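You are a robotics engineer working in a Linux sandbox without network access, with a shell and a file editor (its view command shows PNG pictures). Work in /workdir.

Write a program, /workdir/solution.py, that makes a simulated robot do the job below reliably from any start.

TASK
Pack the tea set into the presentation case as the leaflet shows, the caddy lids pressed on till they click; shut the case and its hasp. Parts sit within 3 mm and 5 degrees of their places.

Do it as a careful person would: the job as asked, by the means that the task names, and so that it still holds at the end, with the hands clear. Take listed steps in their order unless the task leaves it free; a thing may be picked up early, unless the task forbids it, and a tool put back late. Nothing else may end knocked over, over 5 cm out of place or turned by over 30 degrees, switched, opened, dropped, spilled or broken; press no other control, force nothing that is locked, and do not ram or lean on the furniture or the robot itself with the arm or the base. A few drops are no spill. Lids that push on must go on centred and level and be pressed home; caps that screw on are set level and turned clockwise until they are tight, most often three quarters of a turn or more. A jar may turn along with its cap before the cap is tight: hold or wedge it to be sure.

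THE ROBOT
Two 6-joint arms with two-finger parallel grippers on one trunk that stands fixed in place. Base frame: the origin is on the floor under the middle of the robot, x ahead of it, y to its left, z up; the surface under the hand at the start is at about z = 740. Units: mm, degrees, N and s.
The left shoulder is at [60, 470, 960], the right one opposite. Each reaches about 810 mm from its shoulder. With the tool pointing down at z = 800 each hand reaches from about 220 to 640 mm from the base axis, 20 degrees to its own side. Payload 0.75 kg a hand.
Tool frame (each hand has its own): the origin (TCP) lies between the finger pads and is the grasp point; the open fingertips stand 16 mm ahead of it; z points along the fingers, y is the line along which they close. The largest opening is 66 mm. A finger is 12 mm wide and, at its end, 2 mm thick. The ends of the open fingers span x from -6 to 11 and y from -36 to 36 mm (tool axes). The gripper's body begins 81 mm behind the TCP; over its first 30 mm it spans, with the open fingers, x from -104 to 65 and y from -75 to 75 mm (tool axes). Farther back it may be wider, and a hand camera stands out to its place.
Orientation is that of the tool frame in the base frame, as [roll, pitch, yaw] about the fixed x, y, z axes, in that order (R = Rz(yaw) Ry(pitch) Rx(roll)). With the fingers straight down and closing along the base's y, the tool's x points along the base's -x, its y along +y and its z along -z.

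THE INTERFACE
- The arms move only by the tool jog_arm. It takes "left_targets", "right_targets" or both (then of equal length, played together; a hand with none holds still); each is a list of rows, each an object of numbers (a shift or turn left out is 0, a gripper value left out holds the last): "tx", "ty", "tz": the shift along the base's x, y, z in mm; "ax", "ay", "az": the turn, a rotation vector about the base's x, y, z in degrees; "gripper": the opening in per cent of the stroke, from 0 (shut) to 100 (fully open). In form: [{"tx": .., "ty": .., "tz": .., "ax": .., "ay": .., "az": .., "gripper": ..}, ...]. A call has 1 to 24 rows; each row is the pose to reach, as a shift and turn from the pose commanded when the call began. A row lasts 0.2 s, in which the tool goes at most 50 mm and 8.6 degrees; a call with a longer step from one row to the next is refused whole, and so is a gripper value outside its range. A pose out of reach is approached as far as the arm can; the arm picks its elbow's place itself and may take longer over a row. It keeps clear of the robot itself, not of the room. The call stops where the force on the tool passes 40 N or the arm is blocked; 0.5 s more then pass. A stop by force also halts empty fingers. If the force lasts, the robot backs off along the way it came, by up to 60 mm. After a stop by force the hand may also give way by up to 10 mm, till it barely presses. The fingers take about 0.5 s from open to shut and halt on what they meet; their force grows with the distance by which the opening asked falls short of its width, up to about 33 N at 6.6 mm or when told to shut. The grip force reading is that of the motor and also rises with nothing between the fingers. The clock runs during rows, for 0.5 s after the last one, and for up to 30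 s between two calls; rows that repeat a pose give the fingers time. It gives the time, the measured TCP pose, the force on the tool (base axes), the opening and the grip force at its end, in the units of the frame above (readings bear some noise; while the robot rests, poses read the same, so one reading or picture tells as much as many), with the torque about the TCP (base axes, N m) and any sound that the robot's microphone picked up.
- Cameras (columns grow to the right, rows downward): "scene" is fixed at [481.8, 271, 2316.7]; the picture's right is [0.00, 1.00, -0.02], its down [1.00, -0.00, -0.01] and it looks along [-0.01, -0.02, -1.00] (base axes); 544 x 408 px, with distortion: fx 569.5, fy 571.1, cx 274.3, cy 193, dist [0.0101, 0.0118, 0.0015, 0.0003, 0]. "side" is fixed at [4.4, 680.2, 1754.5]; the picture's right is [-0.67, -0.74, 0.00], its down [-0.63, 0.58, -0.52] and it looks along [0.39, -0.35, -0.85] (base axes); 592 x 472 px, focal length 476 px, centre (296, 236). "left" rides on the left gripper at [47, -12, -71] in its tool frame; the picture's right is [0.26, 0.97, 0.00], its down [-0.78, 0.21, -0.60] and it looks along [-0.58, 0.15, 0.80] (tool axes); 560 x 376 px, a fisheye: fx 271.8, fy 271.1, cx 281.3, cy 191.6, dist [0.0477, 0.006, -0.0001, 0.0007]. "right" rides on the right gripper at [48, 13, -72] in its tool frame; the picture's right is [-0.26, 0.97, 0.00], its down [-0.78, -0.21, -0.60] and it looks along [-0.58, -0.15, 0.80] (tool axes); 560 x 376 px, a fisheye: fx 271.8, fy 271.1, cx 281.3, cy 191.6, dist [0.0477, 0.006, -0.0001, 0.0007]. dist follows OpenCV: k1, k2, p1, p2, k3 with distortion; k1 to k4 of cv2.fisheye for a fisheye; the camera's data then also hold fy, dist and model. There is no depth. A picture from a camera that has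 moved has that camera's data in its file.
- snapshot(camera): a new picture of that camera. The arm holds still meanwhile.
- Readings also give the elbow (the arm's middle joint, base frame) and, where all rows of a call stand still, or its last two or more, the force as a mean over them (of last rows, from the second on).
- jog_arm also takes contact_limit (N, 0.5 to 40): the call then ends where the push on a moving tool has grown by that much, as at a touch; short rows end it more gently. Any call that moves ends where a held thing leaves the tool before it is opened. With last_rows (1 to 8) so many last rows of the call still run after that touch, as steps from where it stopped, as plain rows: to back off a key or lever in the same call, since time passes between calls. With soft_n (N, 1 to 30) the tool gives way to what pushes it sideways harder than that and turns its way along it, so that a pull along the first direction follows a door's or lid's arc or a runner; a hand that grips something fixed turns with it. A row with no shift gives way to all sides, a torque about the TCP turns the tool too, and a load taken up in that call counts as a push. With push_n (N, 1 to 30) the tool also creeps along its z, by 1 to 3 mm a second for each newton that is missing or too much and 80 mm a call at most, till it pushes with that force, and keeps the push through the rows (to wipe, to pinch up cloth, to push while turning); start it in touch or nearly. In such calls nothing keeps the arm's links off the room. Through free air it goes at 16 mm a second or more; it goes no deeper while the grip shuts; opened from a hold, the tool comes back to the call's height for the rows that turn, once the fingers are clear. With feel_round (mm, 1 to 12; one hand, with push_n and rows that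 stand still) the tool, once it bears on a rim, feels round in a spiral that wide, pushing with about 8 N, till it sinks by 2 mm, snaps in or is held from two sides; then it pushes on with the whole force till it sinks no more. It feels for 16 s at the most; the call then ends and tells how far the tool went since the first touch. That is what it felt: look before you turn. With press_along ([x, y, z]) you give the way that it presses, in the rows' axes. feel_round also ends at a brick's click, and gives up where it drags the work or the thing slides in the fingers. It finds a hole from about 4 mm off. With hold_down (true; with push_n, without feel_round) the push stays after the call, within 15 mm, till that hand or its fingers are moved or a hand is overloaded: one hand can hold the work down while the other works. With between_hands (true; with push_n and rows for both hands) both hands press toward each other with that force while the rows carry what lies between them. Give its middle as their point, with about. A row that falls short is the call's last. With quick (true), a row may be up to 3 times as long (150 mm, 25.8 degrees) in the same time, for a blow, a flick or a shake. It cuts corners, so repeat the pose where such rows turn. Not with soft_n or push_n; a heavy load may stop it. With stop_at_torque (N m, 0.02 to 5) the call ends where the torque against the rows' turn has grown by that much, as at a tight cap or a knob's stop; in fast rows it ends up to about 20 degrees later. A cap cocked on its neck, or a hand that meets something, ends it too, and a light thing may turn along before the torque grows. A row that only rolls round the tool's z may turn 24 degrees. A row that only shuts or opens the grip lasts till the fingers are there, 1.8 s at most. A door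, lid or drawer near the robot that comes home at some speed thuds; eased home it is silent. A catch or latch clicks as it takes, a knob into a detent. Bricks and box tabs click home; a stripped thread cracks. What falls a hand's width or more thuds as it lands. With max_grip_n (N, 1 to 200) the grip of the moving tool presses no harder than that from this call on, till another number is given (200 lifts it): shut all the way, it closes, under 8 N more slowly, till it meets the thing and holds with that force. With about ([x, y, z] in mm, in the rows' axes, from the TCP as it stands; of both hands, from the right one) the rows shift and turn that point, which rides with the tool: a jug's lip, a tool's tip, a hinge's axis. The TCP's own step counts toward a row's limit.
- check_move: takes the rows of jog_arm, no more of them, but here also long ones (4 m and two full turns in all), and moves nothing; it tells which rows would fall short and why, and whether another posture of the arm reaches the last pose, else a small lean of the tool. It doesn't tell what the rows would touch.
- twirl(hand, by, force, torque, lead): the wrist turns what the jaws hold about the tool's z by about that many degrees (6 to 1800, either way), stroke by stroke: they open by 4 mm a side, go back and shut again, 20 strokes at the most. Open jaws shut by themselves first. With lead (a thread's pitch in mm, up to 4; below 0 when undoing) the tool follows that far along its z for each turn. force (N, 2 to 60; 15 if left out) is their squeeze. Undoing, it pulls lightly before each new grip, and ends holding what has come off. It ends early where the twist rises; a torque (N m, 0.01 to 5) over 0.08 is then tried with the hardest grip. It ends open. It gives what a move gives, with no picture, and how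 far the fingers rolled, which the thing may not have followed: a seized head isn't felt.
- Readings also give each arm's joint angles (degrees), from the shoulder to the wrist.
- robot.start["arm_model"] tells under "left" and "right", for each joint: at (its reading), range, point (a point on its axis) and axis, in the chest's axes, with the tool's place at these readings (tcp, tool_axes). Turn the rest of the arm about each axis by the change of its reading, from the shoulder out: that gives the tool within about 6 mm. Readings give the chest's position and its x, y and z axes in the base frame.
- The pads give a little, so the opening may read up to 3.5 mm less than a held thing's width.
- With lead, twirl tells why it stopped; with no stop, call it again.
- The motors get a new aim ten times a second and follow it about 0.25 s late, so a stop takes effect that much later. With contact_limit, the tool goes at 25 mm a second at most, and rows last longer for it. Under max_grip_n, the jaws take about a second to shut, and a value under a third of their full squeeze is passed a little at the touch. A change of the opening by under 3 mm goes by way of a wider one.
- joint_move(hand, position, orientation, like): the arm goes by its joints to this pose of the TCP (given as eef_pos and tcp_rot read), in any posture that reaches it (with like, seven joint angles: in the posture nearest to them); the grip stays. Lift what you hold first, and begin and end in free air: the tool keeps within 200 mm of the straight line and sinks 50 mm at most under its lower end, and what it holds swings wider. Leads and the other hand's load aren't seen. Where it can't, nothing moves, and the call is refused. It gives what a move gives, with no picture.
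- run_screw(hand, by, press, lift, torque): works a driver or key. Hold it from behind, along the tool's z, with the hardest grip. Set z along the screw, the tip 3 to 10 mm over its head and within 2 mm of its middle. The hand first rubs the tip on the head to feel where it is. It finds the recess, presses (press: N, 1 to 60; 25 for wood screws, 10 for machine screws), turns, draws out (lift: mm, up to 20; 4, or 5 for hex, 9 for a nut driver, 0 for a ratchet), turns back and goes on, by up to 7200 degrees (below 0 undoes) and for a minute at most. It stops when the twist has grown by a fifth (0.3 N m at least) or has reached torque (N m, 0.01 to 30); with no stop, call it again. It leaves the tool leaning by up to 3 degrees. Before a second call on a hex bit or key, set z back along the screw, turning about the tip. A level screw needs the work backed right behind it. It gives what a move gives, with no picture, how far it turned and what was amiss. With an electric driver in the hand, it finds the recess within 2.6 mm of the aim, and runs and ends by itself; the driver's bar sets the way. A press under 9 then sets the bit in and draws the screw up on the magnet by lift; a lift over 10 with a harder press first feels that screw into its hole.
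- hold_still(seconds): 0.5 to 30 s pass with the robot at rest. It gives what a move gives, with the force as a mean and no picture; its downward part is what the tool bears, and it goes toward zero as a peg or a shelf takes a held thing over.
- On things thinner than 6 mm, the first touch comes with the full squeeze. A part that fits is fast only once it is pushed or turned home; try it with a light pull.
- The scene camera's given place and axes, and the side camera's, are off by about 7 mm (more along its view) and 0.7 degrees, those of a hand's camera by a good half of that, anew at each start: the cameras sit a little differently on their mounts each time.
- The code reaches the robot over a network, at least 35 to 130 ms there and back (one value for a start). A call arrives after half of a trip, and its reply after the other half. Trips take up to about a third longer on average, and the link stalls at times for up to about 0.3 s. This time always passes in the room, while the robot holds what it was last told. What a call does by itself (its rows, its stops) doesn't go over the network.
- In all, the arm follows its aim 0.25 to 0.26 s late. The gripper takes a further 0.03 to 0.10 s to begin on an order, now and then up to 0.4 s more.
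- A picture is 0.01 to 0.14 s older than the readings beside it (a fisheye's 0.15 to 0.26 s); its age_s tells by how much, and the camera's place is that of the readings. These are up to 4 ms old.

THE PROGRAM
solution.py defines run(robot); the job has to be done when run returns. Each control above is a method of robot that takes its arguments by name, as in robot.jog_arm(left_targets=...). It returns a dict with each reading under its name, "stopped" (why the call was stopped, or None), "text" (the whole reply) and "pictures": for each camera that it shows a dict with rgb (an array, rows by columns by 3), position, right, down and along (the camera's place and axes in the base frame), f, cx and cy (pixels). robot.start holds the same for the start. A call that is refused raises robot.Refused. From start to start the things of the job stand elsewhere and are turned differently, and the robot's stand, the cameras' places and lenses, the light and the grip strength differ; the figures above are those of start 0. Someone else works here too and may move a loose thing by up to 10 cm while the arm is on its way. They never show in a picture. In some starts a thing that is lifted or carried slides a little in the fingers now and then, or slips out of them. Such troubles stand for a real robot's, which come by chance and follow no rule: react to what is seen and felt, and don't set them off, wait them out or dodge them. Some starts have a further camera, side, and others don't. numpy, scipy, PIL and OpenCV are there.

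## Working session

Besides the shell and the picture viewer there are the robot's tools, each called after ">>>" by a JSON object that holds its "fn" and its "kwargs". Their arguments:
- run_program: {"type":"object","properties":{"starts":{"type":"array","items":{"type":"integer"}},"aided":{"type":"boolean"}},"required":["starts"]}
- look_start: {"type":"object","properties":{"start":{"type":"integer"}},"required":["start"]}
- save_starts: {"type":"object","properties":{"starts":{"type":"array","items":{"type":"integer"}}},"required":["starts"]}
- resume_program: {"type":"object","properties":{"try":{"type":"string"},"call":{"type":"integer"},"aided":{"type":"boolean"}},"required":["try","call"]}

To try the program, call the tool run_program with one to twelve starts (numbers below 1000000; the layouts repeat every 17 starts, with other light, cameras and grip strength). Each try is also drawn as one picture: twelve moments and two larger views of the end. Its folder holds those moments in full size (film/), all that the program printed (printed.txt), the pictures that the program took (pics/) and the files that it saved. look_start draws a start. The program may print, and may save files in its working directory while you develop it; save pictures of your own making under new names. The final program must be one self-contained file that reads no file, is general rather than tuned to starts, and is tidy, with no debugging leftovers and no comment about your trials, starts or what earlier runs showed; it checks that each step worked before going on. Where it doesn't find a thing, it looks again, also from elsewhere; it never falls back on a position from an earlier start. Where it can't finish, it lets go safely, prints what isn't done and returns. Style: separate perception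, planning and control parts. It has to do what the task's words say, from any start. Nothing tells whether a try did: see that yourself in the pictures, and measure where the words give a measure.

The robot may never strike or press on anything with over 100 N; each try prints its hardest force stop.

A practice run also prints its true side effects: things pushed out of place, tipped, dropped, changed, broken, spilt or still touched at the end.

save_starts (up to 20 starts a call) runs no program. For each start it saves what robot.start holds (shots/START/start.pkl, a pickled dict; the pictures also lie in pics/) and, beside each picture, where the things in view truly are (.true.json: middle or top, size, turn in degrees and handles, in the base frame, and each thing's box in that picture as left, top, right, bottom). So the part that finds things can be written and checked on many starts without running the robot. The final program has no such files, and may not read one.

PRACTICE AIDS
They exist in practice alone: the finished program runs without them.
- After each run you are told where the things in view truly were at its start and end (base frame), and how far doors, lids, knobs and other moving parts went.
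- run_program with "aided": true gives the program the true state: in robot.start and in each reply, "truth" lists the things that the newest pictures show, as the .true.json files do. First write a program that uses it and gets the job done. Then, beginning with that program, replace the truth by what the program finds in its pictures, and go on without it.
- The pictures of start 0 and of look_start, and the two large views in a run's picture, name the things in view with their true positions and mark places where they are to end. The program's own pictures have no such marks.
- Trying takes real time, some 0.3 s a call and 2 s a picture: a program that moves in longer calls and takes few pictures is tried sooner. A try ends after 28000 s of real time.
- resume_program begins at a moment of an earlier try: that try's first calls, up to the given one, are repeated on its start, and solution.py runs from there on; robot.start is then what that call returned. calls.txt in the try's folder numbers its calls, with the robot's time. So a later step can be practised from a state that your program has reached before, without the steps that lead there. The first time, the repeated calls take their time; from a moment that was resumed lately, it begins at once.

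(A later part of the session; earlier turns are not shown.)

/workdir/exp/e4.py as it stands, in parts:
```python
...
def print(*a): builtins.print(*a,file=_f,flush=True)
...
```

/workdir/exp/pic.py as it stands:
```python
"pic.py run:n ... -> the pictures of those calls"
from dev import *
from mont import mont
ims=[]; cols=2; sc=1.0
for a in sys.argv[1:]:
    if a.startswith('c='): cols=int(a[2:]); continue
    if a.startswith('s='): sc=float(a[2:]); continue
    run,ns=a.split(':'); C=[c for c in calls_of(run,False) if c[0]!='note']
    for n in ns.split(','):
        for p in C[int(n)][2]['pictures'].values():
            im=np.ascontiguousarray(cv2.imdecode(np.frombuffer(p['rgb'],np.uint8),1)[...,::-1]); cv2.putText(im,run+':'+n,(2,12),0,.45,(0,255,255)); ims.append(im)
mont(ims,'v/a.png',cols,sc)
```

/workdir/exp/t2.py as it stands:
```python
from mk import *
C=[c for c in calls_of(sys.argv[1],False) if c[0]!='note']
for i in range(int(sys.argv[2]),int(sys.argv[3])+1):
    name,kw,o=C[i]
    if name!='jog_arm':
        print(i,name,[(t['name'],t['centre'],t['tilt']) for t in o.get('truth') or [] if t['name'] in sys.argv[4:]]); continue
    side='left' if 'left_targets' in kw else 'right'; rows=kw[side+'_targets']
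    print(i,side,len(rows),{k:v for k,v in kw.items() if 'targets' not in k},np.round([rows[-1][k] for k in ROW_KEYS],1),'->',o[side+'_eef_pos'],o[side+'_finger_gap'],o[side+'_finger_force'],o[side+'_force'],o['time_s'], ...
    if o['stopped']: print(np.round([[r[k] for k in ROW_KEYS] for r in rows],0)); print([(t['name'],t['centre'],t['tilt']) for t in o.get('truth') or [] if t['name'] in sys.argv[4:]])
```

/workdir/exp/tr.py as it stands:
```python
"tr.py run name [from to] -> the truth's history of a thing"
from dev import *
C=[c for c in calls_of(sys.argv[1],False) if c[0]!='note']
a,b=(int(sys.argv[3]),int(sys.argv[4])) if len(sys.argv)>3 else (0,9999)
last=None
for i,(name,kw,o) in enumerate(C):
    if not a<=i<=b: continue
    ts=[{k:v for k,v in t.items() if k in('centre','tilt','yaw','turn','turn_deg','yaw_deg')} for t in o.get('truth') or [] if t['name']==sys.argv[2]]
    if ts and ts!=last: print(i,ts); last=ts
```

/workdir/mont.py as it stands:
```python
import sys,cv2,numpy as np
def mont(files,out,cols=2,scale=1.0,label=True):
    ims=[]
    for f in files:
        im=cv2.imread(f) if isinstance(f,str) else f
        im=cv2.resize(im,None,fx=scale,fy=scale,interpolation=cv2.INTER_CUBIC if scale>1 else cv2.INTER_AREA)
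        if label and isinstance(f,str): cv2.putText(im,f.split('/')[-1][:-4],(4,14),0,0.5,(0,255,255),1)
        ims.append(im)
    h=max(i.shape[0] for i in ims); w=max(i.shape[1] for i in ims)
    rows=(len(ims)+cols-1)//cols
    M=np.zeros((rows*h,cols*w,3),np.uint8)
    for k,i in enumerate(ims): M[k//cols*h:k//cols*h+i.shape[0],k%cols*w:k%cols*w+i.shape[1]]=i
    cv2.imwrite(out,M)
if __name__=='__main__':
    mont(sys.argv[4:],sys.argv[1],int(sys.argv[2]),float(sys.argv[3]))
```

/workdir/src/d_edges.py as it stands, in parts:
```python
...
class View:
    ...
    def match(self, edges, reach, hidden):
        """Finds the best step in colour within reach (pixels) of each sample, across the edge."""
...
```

```bash
cd /workdir && cat > exp/jt.py <<'EOF'
"jt.py RUNPREFIX.. -> judged offsets, per kind, and what came before"
import re,glob,sys,collections,numpy as np
np.set_printoptions(precision=1,suppress=True,linewidth=220)
D=collections.defaultdict(list)
vec=lambda s: np.array(s.split(),float)
for pre in sys.argv[1:]:
  for f in sorted(glob.glob('runs/%s*/log.txt'%pre)):
    prev=None
    for l in open(f):
        m=re.match(r' leg (.*?) (left|right) risk \S+ lean (\d+)',l)
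        if m: place,lean=m[1],int(m[3]); low=None
        m=re.match(r'\s+(lowered|entered) \[(.*?)\]',l)
        if m: low=vec(m[2])
        m=re.match(r'\s+held .*\] tilt \S+ (\{.*\})',l)
        if m: sup=m[1]
        m=re.match(r'\s+left #(\d+) (.*?) merit (\S+) d \[(.*?)\]',l)
        if m: name=m[2]; n=m[1]
        m=re.match(r'\s+judged \[(.*?)\] tilt (\S+) turned (\S+) aside (\S+)',l)
        if m and name and low is not None:
            d=vec(m[1]); D[name].append([np.hypot(*d[:2]),float(m[4]),np.hypot(*low[:2]),np.hypot(*(d-low)[:2])])
            if float(m[4])>2.0 or prev==place: print(f.split('/')[1],n,place,'again' if prev==place else '','lean',lean,'d',d,'aside',m[4],'tilt',m[2],'low',low,sup)
            prev=place; name=None
for k,v in D.items(): v=np.array(v); print('%-12s'%k,len(v),'rms case, aside, servo, vision',np.sqrt((v**2).mean(0)))
EOF
./py exp/jt.py 025 031
```

```text
025_start0 179 pitcher  lean 0 d [-2.5  1.5  1.5] aside 2.9 tilt 1.1 low [-1.7  1.8  2.6] {'c': '97/106', 'r': '28/29'}
025_start0 244 sieve  lean 0 d [-3.   0.8 -1.1] aside 3.1 tilt 1.0 low [-0.8  0.  -0.1] {'c': '97/106', 'r': '9/10'}
025_start0 267 sieve again lean 1 d [-1.4  1.  -1.3] aside 1.7 tilt 0.6 low [0.8 0.4 3.9] {'c': '101/110', 'r': '9/10'}
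025_start0 463 saucer 2 again lean 2 d [ 0.5 -1.2 -0. ] aside 1.3 tilt 0.6 low [-0.1 -1.1  1.7] {'c': '59/67', 'l': '7/8'}
025_start0 546 cup 1  lean 0 d [-2.6 -0.3  0.5] aside 3.8 tilt 0.9 low [-1.9  0.6 -0.1] {'c': '51/54', 'l': '13/20'}
025_start0 563 cup 1 again lean 1 d [-0.5 -0.6  0.2] aside 1.6 tilt 0.3 low [ 0.  -0.2 -0.3] {'c': '56/60', 'l': '12/24'}
025_start0 681 scoop  lean 0 d [ 2.7 -0.9  1. ] aside 2.8 tilt 2.6 low [ 0.1 -1.1  1.3] {'c': '30/32', 'l': '31/32'}
025_start2 179 teapot lid  lean 0 d [2.5 0.7 2.9] aside 2.6 tilt 1.6 low [1.6 0.7 1.3] {'c': '62/67', 'l': '10/21', 'r': '8/9'}
025_start2 478 cup 1  lean 0 d [-1.3  0.4  0.3] aside 2.8 tilt 0.5 low [-0.7 -0.3 -0.3] {'c': '51/53', 'l': '10/27'}
025_start2 518 cup 2 again lean 7 d [-1.   1.4  0.5] aside 1.7 tilt 0.5 low [-0.7 -0.1 -0.7] {'c': '45/49', 'l': '18/23'}
025_start2 662 scoop  lean 0 d [2.3 0.  0.9] aside 2.3 tilt 1.9 low [ 2.  -1.1  1.6] {'c': '24/26'}
025_start3 406 saucer 1  lean 0 d [-1.8  1.   3.1] aside 2.1 tilt 1.9 low [-0.   0.1  1.8] {'c': '37/46', 'l': '19/20'}
025_start3 478 cup 1  lean 40 d [-0.  -1.  -0.4] aside 2.7 tilt 0.1 low [ 0.4 -1.1  0.5] {'c': '23/28', 'l': '38/39'}
025_start3 531 cup 3  lean 0 d [-0.  -0.7 -0.2] aside 2.3 tilt 0.2 low [-0.4 -1.2 -0.5] {'c': '43/47', 'l': '8/9'}
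025_start3 566 scoop  lean 6 d [ 2.2 -1.2  1.3] aside 2.5 tilt 1.6 low [-0.   0.1  0.6] {'c': '23/28'}
025_start7 465 cup 4  lean 28 d [ 1.9 -2.3  0.4] aside 3.0 tilt 1.2 low [-0.1 -0.9  1.7] {'c': '50/60', 'l': '12/13', 'r': '11/12'}
025_start7 481 cup 4 again lean 1 d [-0.4 -2.9 -0.2] aside 3.4 tilt 0.2 low [-0.3 -1.6  0.1] {'c': '45/51', 'r': '19/27'}
025_start7 497 cup 4 again lean 0 d [ 0.3 -1.1 -0.1] aside 1.6 tilt 1.2 low [1.2 1.  1.3] {'c': '42/49', 'r': '25/28'}
025_start9 182 red caddy  lean 10 d [ 1.4  2.1 -0.5] aside 2.5 tilt 0.5 low [ 0.5  0.2 -0.1] {'c': '52/61', 'l': '6/7'}
025_start9 347 saucer 3  lean 0 d [-2.2 -0.6  2.9] aside 2.3 tilt 1.2 low [ 0.5 -0.2  2.4] {'c': '57/66'}
025_start9 417 cup 3  lean 33 d [-2.8 -0.5  0.6] aside 2.9 tilt 0.9 low [-0.2  0.2  0.2] {'c': '41/49'}
031_start10 457 cup 1  lean 0 d [-1.1 -0.4  0.2] aside 2.4 tilt 0.6 low [-0.2 -0.1  0.7] {'c': '41/44', 'l': '13/22'}
031_start10 506 cup 3  lean 20 d [ 2.1  1.  -0.3] aside 2.3 tilt 0.7 low [0.4 0.6 1.4] {'c': '30/36', 'l': '20/21'}
031_start10 521 cup 4  lean 0 d [ 0.2 -1.4  0.2] aside 2.3 tilt 0.2 low [-1.5 -0.8  1.4] {'c': '50/62', 'r': '22/31'}
031_start13 457 cup 3  lean 20 d [ 0.8  1.6 -0.6] aside 2.8 tilt 0.8 low [ 0.6 -0.8  0.2] {'c': '22/28', 'l': '31/33'}
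031_start15 524 cup 3  lean 0 d [-2.6  1.9  0.4] aside 3.2 tilt 0.3 low [-0.3  1.3  0.4] {'c': '23/26', 'r': '19/20'}
031_start15 544 cup 3 again lean 0 d [ 1.7 -1.7  0.1] aside 3.2 tilt 0.6 low [ 1.9 -0.9  1.6] {'c': '18/21', 'r': '11/12'}
031_start16 103 teapot  lean 10 d [-0.8 -2.4 -0.1] aside 2.5 tilt 0.3 low [-0.6  0.3  1. ] {'c': '159/169', 'l': '17/18'}
031_start16 181 sieve  lean 10 d [-1.6 -1.4 -1.7] aside 2.1 tilt 0.4 low [-0.1 -0.3  1.1] {'c': '45/54', 'l': '26/27'}
031_start16 456 cup 2  lean 0 d [-1.1 -0.7  0.4] aside 3.1 tilt 0.7 low [-0.4 -0.5  1.1] {'c': '24/30', 'l': '21/22'}
031_start16 476 cup 2 again lean 1 d [-1.  -0.2  0.5] aside 2.6 tilt 1.2 low [-0.   0.3  1.3] {'c': '25/31', 'l': '18/19'}
031_start5 362 saucer 3  lean 0 d [0.2 2.1 2.8] aside 2.1 tilt 2.9 low [ 0.1 -0.1  1.3] {'c': '55/64', 'r': '40/41'}
031_start5 442 cup 2  lean 0 d [-0.4  0.3  0.2] aside 2.1 tilt 1.1 low [0.2 0.1 0.4] {'c': '42/47', 'l': '8/9'}
031_start5 471 cup 3  lean 34 d [-0.7  2.  -0.2] aside 2.1 tilt 0.4 low [1.  0.  0.1] {'c': '24/28', 'l': '24/25'}
031_start5 488 cup 4  lean 10 d [-2.5 -1.4 -0. ] aside 4.2 tilt 0.8 low [-1.  -2.5 -0.7] {'c': '56/61', 'r': '28/29'}
031_start5 506 cup 4 again lean 10 d [-0.5  1.6  0.6] aside 1.7 tilt 0.5 low [-0.9  1.   1. ] {'c': '16/20', 'r': '29/31'}
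teapot       12 rms case, aside, servo, vision [1.4 1.4 1.  1.2]
pitcher      12 rms case, aside, servo, vision [1.4 1.4 1.3 1.1]
infuser      11 rms case, aside, servo, vision [1.1 1.2 1.1 1.4]
sieve        12 rms case, aside, servo, vision [1.6 1.6 0.7 1.5]
teapot lid   11 rms case, aside, servo, vision [1.3 1.5 1.9 2. ]
red caddy    11 rms case, aside, servo, vision [1.4 1.4 1.3 1.8]
green caddy  11 rms case, aside, servo, vision [1.  1.  1.3 1.8]
saucer       45 rms case, aside, servo, vision [1.4 1.4 1.1 1.4]
cup          51 rms case, aside, servo, vision [1.6 2.1 1.1 1.5]
scoop        11 rms case, aside, servo, vision [1.6 1.6 1.4 1.6]
```

```bash
cd /workdir && grep -n "max_grip_n\|GRIP_FORCE" exp/*.py | cut -c1-160 | head -30; sed -n 1,141p src/i_world.py
```

```text
exp/mock.py:26:                    if r['gripper']==0 and 'max_grip_n' in k:
exp/mock.py:28:                        s.gap[side]=26 if s.rig.world.lid_touched else p.shape.width-1 if k['max_grip_n']<100 else s.gap0-14
exp/t.py:4:sub(f,"if norm(p.middle-arm.pose[:3,3])<45 else 47.","if k['max_grip_n']<100 else s.gap0-14")

# ======================================================================
# Perception: what stands where
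# ======================================================================

class Solid:
    """An obstacle: a distance function in the frame T, and points that enclose it."""

    def __init__(self, T, distance, points):
        self.to_own, self.distance = inverse(T), distance
        points = apply(T, points)
        self.low, self.high = points.min(0), points.max(0)


def block(low, high, T=np.eye(4)):
    low, high = vec(*low), vec(*high)
    return Solid(T, lambda points: box_distance(points, low, high), box_points(low, high))


def leaning_board(corners):
    """The leaflet as an obstacle: it stands on the near side of its outline and leans back."""
    along = np.roll(corners, -1, 0) - corners
    normals = unit(np.cross(along, UP))
    normals *= np.sign(np.sum(normals * (corners - corners.mean(0)), 1))[:, None]
    normals[:, 2] = 0.3 * np.maximum(-normals[:, 0], 0.0)
    offsets = np.sum(normals * corners, 1) + 10.0
    return Solid(pose(), lambda points: np.max(points @ normals.T - offsets, -1),
                 np.vstack([corners - 20.0, corners + vec(20, 20, 320)]))


class World:
    """The case, the boards, the leaflet and the parts, as far as they have been seen."""

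    def __init__(self, calibration):
        self.calibration = calibration
        self.board_names, self.leaflet, self.parts, self.unknown = [], None, [], []
        self.lid_angle, self.lid_touched, self.hasp_shut = LID_OPEN, False, False

    @property
    def case(self):
        return self.calibration.landmark('case')

    @property
    def lid(self):
        return self.case @ lid_pose(self.lid_angle)

    @property
    def boards(self):
        return [self.calibration.landmark(name) for name in self.board_names]

    @property
    def middle(self):
        """The point between the boards, by which the table and what surrounds it are placed."""
        return np.mean([T[:3, 3] for T in self.boards], 0)

    def landmarks(self):
        return {name: self.calibration.landmark(name) for name in ['case'] + self.board_names}

    def behind_case(self, eye, points, margin=0.0):
        """Whether the lid, or for points beside it the case's lower half, stands in the line of sight."""
        return crosses_box(self.lid, LID_BOX, eye, points, margin) | (
            crosses_box(self.case, CASE_BOX, eye, points, margin) & ~self.over_case(points, 1.0))

    def landmark_outline(self, name, eye):
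        """The edges of a landmark, in its own frame, that the case leaves in sight."""
        if name == 'case' and not self.lid_angle:
            return shut_case_outline(eye)
        edges = (case_outline if name == 'case' else board_outline)(eye)
        T = self.calibration.landmark(name)
        return edges[~self.behind_case(apply(T, eye), apply(T, edges.point), 2.5)]

    def survey_from_above(self, view):
        """Finds the case, the boards and the leaflet afresh in an overhead view."""
        yaws, lid_angles = np.arange(0, 360, 8), [LID_OPEN]
        if self.lid_touched:
            yaws, lid_angles = heading(self.case[:3, 0]) + np.arange(-32, 33, 8), [0.0, 45.0, 60.0, 75.0, 88.0, LID_OPEN]
        seen, boards = spot_case(view, yaws, lid_angles), spot_boards(view)
        if not seen or len(boards) < 2:
            return False
        case, self.lid_angle = seen
        before, self.board_names = self.landmarks() if self.board_names else {}, ['left board', 'right board']
        for name, T in zip(['case'] + self.board_names, [case] + boards):
            self.calibration.set_landmark(name, T)
        self.follow(before)
        self.update_leaflet(view)
        return True

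    def update_leaflet(self, view):
        """Takes the leaflet's outline from an overhead view, unless that shows less of it than an earlier one."""
        def area(corners):
            return 0.0 if corners is None else cv2.contourArea(np.float32(corners[:, :2]))

        corners = spot_leaflet(view)
        if area(corners) > 0.9 * area(self.leaflet):
            self.leaflet = corners

    def in_work_area(self, points):
        offset = points - self.middle
        inside = (offset[..., 0] > -TABLE_NEAR - 3) & (offset[..., 0] < 400) & (offset[..., 1] > -595) & (offset[..., 1] < 575)
        if self.leaflet is not None:
            inside &= leaning_board(self.leaflet).distance(points) > 0
        return inside

    def over_case(self, points, margin=0.0):
        return np.all(np.abs(apply(inverse(self.case), points)[..., :2]) < CASE_HALF + margin, -1)

    def ground(self, points):
        """The height of what lies under the points: the table, a board or the case's insert."""
        height = np.full(np.shape(points)[:-1], TABLE_Z)
        for T in self.boards:
            height[np.all(np.abs(apply(inverse(T), points)[..., :2]) < BOARD_HALF, -1)] += BOARD_THICK
        return np.where(self.over_case(points), TABLE_Z + INSERT_TOP, height)

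    def dropped(self, shape, T):
        """The pose at which the shape, lowered straight, meets the ground."""
        points = apply(T, shape.body)
        return shifted(T, UP * np.max(self.ground(points) - points[:, 2]))

    def follow(self, before):
        """Parts go along with the landmark that bears them; before has the landmarks' earlier poses."""
        for name, T in before.items():
            change, half = self.calibration.landmark(name) @ inverse(T), CASE_HALF if name == 'case' else BOARD_HALF
            for part in self.parts:
                if np.all(np.abs(apply(inverse(T), part.middle)[:2]) < half):
                    part.T = change @ part.T

    def packed(self, place):
        return next((part for part in self.parts if part.place is place), None)

    def beneath(self, place):
        """The packed parts on which the one at this place stands."""
        return [self.packed(place.base)] + self.beneath(place.base) if place and place.base else []

    def target_at(self, place):
        """The target at a place; where the part stands on another, it goes halfway toward that one's middle."""
        T = self.case @ place.T
        if place.base:
            off = apply(self.packed(place.base).T, UP * place.base.shape.height) - T[:3, 3]
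            T = shifted(T, off * vec(1, 1, 0) * (1.0 if place.shape in CADDY_LIDS else 0.5))
        return Target(T, place)
```

```bash
cd /workdir && sed -n 88,130p runs/031_start10/log.txt | cut -c1-200; echo; sed -n 1,22p runs/031_start13/log.txt | cut -c1-200; echo; sed -n 188,205p runs/031_start15/log.txt | cut -c1-200; echo; sed -n 238,256p runs/031_start15/log.txt | cut -c1-200
```

```text
   lowered [ 0.9  0.  -0. ] aim 0.0
   left #155 red caddy merit 0.70 d [ 0.2 -0.6 -0.5 -0.  -0.   1.6] tilt 0.0 {'c': '37/39', 'r': '38/43'} 
== checkpoint 155 packing the red caddy t 284.5 cpu 43
 leg red caddy right risk 0.63 lean 30 tilt 0 final
   hover #158 red caddy merit 0.44 d [-2.4  0.   0.2  0.  -0.  -0. ] tilt 0.0 {'c': '32/35', 'r': '16/27'} 
!! trouble: the red caddy is not where it was 
   case seen [(92400, 100.0)]
  stock [('red caddy', np.float64(0.83), array([291., -49., 769.]), 0)] unsure 0 spots 0 missing []
== checkpoint 191 packing the red caddy t 348.0 cpu 50
 leg red caddy right risk 0.60 lean 30 tilt 0 final
   hover #193 red caddy merit 0.67 d [ 0.6 -0.2 -0.6 -0.   0.   1.4] tilt 0.0 {'c': '36/39', 'r': '18/27'} 
   reached [ 1.2 -0.1  0.4]
   grip [ 1.  -0.1  0.3] gap 40.5 width 41.93636363636364
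   put risk 0.20
   held #200 red caddy merit 0.61 d [ 0.6  0.5 -1.1 -0.3 -0.4  0.2] tilt 0.3 {'c': '135/154'} 
   held #202 red caddy merit 0.78 d [-0.4 -0.4  0.1 -1.6  1.2 -0. ] tilt 2.1 {'c': '131/144'} 
   way [ 0.5  0.8 -0. ] [7. 9.]
   above [ 1.  -0.1 -0.4] stop 0.0
   entered [-0.6  1.4 21.9] entry 28.0 turn [ 0.1 -0.1 -0. ]
   lowered [-1.2  0.8  0.8] aim 0.0
   left #212 red caddy merit 0.66 d [-0.6  0.4 -0.2  0.6  0.3  0. ] tilt 0.7 {'c': '156/169', 'l': '7/8', 'r': '5/18'} 
   judged [-0.4  0.1 -0.2] tilt 0.7 turned 0.0 aside 0.4 raised -0.0
== checkpoint 212 packing the green caddy t 381.8 cpu 52
 leg green caddy left risk 0.79 lean 0 tilt 0 [289.4 -48.6 740. ]
   hover #215 green caddy merit 0.70 d [-1.1  1.3 -0.4  0.  -0.  -0.1] tilt 0.0 {'l': '10/11'} 
   reached [-0.1  0.2 -0.7]
   grip [-0.1  0.4 -1.2] gap 40.5 width 41.93636363636364
   put risk 0.06
   held #222 green caddy merit 0.83 d [-0.1  0.5  0.2  0.4  0.2  0. ] tilt 0.4 {'c': '17/18', 'r': '12/13'} 
   above [0.2 0.8 1.1] stop 0.0
   lowered [0.  0.7 0.1] aim 0.0
   left #227 green caddy merit 0.72 d [-0.8  0.8 -0.4 -0.  -0.  -4.2] tilt 0.0 {'c': '29/30', 'r': '44/46'} 
== checkpoint 227 packing the green caddy t 410.1 cpu 53
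 leg green caddy right risk 0.43 lean 20 tilt 0 final
   hover #230 green caddy merit 0.38 d [ 2.2 -1.8 -0.1  0.  -0.   0. ] tilt 0.0 {'c': '50/52', 'r': '14/30'} 
!! trouble: the green caddy is not where it was 
   case seen [(87752, 100.0)]
  stock [('green caddy', np.float64(0.83), array([290., -48., 769.]), 0)] unsure 0 spots 0 missing []
== checkpoint 263 packing the green caddy t 469.8 cpu 58
 leg green caddy right risk 0.39 lean 20 tilt 0 final
   hover #265 green caddy merit 0.66 d [-0.6  0.7 -0.5 -0.  -0.  -0.8] tilt 0.0 {'c': '52/54', 'r': '17/31'} 
   reached [0.7 0.6 1.8]
   grip [0.6 0.5 1.6] gap 40.5 width 41.93636363636364

== checkpoint 0 finding the parts t 0.0 cpu 4
   case seen [(82472, 100.0)]
   case seen [(99512, 100.0)]
  stock [('cup', np.float64(0.7), array([ 453., -263.,  765.]), 0), ('cup', np.float64(0.63), array([ 430., -179.,  765.]), 0)] unsure 2 spots 2 missing ['cup', 'cup']
  stock [('cup', np.float64(0.81), array([ 454., -263.,  765.]), 0), ('cup', np.float64(0.85), array([ 430., -179.,  765.]), 0)] unsure 0 spots 0 missing []
== checkpoint 43 turning the case toward the robot t 89.2 cpu 28
 way [(468.0, 71.0, -90)] ['cup']
 haul left 48.300000000000004 [ 40.  -78.9] lean 0 2 1.29
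   reached [1.  0.2 4.7]
   grip [ 1.6 -1.8  4.8] gap 8.2
!! trouble: the case is not between the fingers 
   case seen [(98488, 100.0)]
== checkpoint 55 turning the case toward the robot t 115.2 cpu 34
 way [(493.0, 88.0, -92)] ['cup']
 haul left 48.300000000000004 [ 40.  -78.9] lean 0 3 1.29
   reached [ 0.8  0.8 -0.3]
   grip [ 0.4  0.5 -1. ] gap 48.1
   pulled [ 6.9  4.9  0.5  0.2 -0.3  0.3] 48.1
   pulled [-1.5 -0.8  0.2  0.1 -0.5  1.2] 48.1
   case seen [(97376, 100.0)]
   case [451.1  88.2] -90.83747092658513 slip [-0.1 -1.   0.   0.   0.  -0.2]
== checkpoint 67 turning the case toward the robot t 141.5 cpu 40

   left #306 saucer merit 0.75 d [ 1.5  0.3  0.3 -0.2  2.   0. ] tilt 2.0 {'c': '62/67', 'l': '15/20'} 
   judged [1.7 0.3 0.3] tilt 2.0 turned 0.0 aside 1.8 raised 1.3
== checkpoint 306 packing the saucer 2 t 582.0 cpu 78
 leg saucer 2 left risk 0.25 lean 0 tilt 0 final
   hover #308 saucer merit 0.78 d [-0.5 -0.2 -0.2  0.   0.   1.1] tilt 0.0 {'c': '31/57', 'r': '44/45'} 
   reached [ 1.  -0.4 -0.4]
   grip [-0.5  0.3 -4.7] gap 54.8 width 56.07121212121213
   put risk inf
!! trouble: the saucer cannot be set down as it is held 
   case seen [(61784, 100.0)]
   put risk 0.06
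   held #318 saucer merit 0.82 d [-0.6 -0.2  0.1 -0.   0.5 -0. ] tilt 0.7 {'l': '48/49'} 
   above [0.6 0.1 0.1] stop 0.0
   lowered [0.9 0.3 0.3] aim 0.0
   left #323 saucer merit 0.86 d [ 1.   0.2  0.5 -0.   0.  -0.4] tilt 0.0 {'c': '15/16', 'l': '63/65'} 
== checkpoint 323 packing the saucer 2 t 611.0 cpu 81
 leg saucer 2 left risk 0.18 lean 0 tilt 0 final
   hover #325 saucer merit 0.86 d [-0.2  0.   0.3 -0.   0.   0. ] tilt 0.0 {'c': '13/15', 'l': '68/69'} 

   left #376 saucer merit 0.76 d [-0.8 -0.2 -0.3 -0.4 -1.3 -0. ] tilt 1.4 {'c': '67/74', 'r': '34/35'} 
   judged [-1.  -0.1 -0.3] tilt 1.4 turned 0.0 aside 1.0 raised 0.4
== checkpoint 376 packing the saucer 4 t 698.5 cpu 85
 leg saucer 4 left risk 0.18 lean 0 tilt 0 final
   hover #379 saucer merit 0.88 d [ 0.3  0.  -0.1 -0.   0.  -0.2] tilt 0.0 {'l': '9/10'} 
   reached [ 0.7  0.3 -0.1]
   grip [ 0.   0.1 -1.3] gap 0.3 width 56.07121212121213
!! trouble: the saucer is not between the fingers 
   case seen [(55832, 100.0)]
  stock [('saucer', np.float64(0.82), array([462., 752., 747.]), 0)] unsure 0 spots 0 missing []
== checkpoint 414 packing the saucer 4 t 764.4 cpu 91
 leg saucer 4 left risk 0.22 lean 0 tilt 0 final
   hover #418 saucer merit 0.87 d [ 0.4  0.5  0.  -0.   0.   0. ] tilt 0.0 {'l': '11/12'} 
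   reached [ 0.7 -0.1 -0.6]
   grip [ 0.6  0.1 -0.7] gap 55.1 width 56.07121212121213
   put risk 0.08
   held #426 saucer merit 0.83 d [-0.4  0.8  0.9  0.8 -0.1 -0. ] tilt 0.7 {'c': '22/27', 'r': '48/50'} 
   held #428 saucer merit 0.83 d [-0.1  0.1  0.1  0.4  0.2 -0. ] tilt 0.5 {'c': '25/34', 'r': '40/41'} 
   way [ 0.6 -0.8  0. ] [9. 7.]
```

```bash
cd /workdir && ./py exp/tr.py 031_start15 "bamboo saucer" 376 386 | cut -c1-300; ./py exp/t2.py 031_start13 44 52 | cut -c1-200; ./py exp/tr.py 031_start13 "presentation case" 0 66;  ./py exp/t2.py 031_start15 309 312 | cut -c1-200; ./py exp/nv.py 031_start10 158 193 230 265 full; cp v/a.png v/b.png; ./py exp/pic.py c=2 031_start13:45,57
```

```text
376 [{'centre': [453.0, 337.0, 779.0], 'yaw': 86.0, 'tilt': 0}, {'centre': [457.0, 189.0, 779.0], 'yaw': 63.0, 'tilt': 0}, {'centre': [455.0, 262.0, 779.0], 'yaw': -130.0, 'tilt': 0}, {'centre': [397.0, 720.0, 747.0], 'yaw': 92.0, 'tilt': 0}]
380 [{'centre': [453.0, 337.0, 779.0], 'yaw': 86.0, 'tilt': 0}, {'centre': [457.0, 189.0, 779.0], 'yaw': 63.0, 'tilt': 0}, {'centre': [455.0, 262.0, 779.0], 'yaw': -130.0, 'tilt': 0}, {'centre': [457.0, 753.0, 747.0], 'yaw': 92.0, 'tilt': 0}]
44 right 10 {} [ -90.7 -241.3   75.7   -0.4    0.6  -28.1] -> [330.2, -419.7, 959.3] 66.2 0.2 [6.5, 2.3, -1.1] 97.9  
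45 left 17 {} [  61.7 -426.7 -105.9    3.2    0.5  -83.9] -> [389.8, 20.4, 850.2] 62.2 0.0 [-9.6, 12.8, 0.2] 101.9  
46 snapshot []
47 left 4 {} [  1.7   5.3 -46.2   0.6   0.4   0.5] -> [392.0, 23.2, 807.8] 62.2 0.0 [2.4, -2.4, 3.0] 103.5  
48 left 4 {} [ -0.9  -1.5 -19.5  -0.1   0.2  -0.5] -> [392.9, 22.6, 793.5] 61.9 0.0 [-3.9, 4.8, 10.6] 104.9  
49 left 3 {} [-1.2 -0.4 -2.1  0.1  0.1 -0.2] -> [393.1, 22.3, 793.5] 61.2 0.1 [-2.2, 2.6, 13.2] 106.0  
50 left 3 {} [-0.3 -0.3  0.  -0.   0.  -0.1] -> [393.1, 22.3, 793.5] 61.2 0.0 [-2.0, 3.5, 12.5] 107.2  
51 left 1 {'max_grip_n': 200.0} [0. 0. 0. 0. 0. 0.] -> [393.3, 20.4, 793.6] 8.2 33.1 [3.8, -5.0, 13.3] 108.3  
52 left 1 {} [0. 0. 0. 0. 0. 0.] -> [392.8, 19.3, 793.6] 15.9 0.3 [0.7, 0.5, 9.7] 109.3  
0 [{'centre': [471.0, 70.0, 762.0], 'yaw': -90.0, 'tilt': 0}]
47 [{'centre': [494.0, 89.0, 762.0], 'yaw': -93.0, 'tilt': 0}]
49 [{'centre': [494.0, 88.0, 762.0], 'yaw': -93.0, 'tilt': 0}]
51 [{'centre': [494.0, 88.0, 762.0], 'yaw': -92.0, 'tilt': 0}]
52 [{'centre': [495.0, 87.0, 762.0], 'yaw': -92.0, 'tilt': 0}]
60 [{'centre': [496.0, 87.0, 762.0], 'yaw': -92.0, 'tilt': 0}]
61 [{'centre': [462.0, 92.0, 762.0], 'yaw': -92.0, 'tilt': 0}]
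62 [{'centre': [453.0, 88.0, 763.0], 'yaw': -91.0, 'tilt': 0}]
63 [{'centre': [453.0, 88.0, 762.0], 'yaw': -91.0, 'tilt': 0}]
309 left 4 {} [  0.    2.6 -55.5   0.5   0.4   0. ] -> [422.1, -0.8, 784.0] 66.3 0.0 [0.9, -1.9, 3.5] 588.1  
310 left 4 {} [ -0.9  -1.  -11.5  -0.   -0.    0.2] -> [422.1, -0.7, 770.9] 66.3 0.1 [-0.2, 0.7, 2.7] 589.5  
311 left 1 {'max_grip_n': 20.0} [0. 0. 0. 0. 0. 0.] -> [420.6, -0.1, 766.6] 54.8 18.6 [1.4, -1.4, 1.6] 590.8  
312 left 4 {} [ 3.9 -4.8 43.6 -1.5 -1.1 -0.2] -> [420.3, 0.2, 789.1] 54.8 19.2 [4.7, -4.8, -5.0] 592.2  
```

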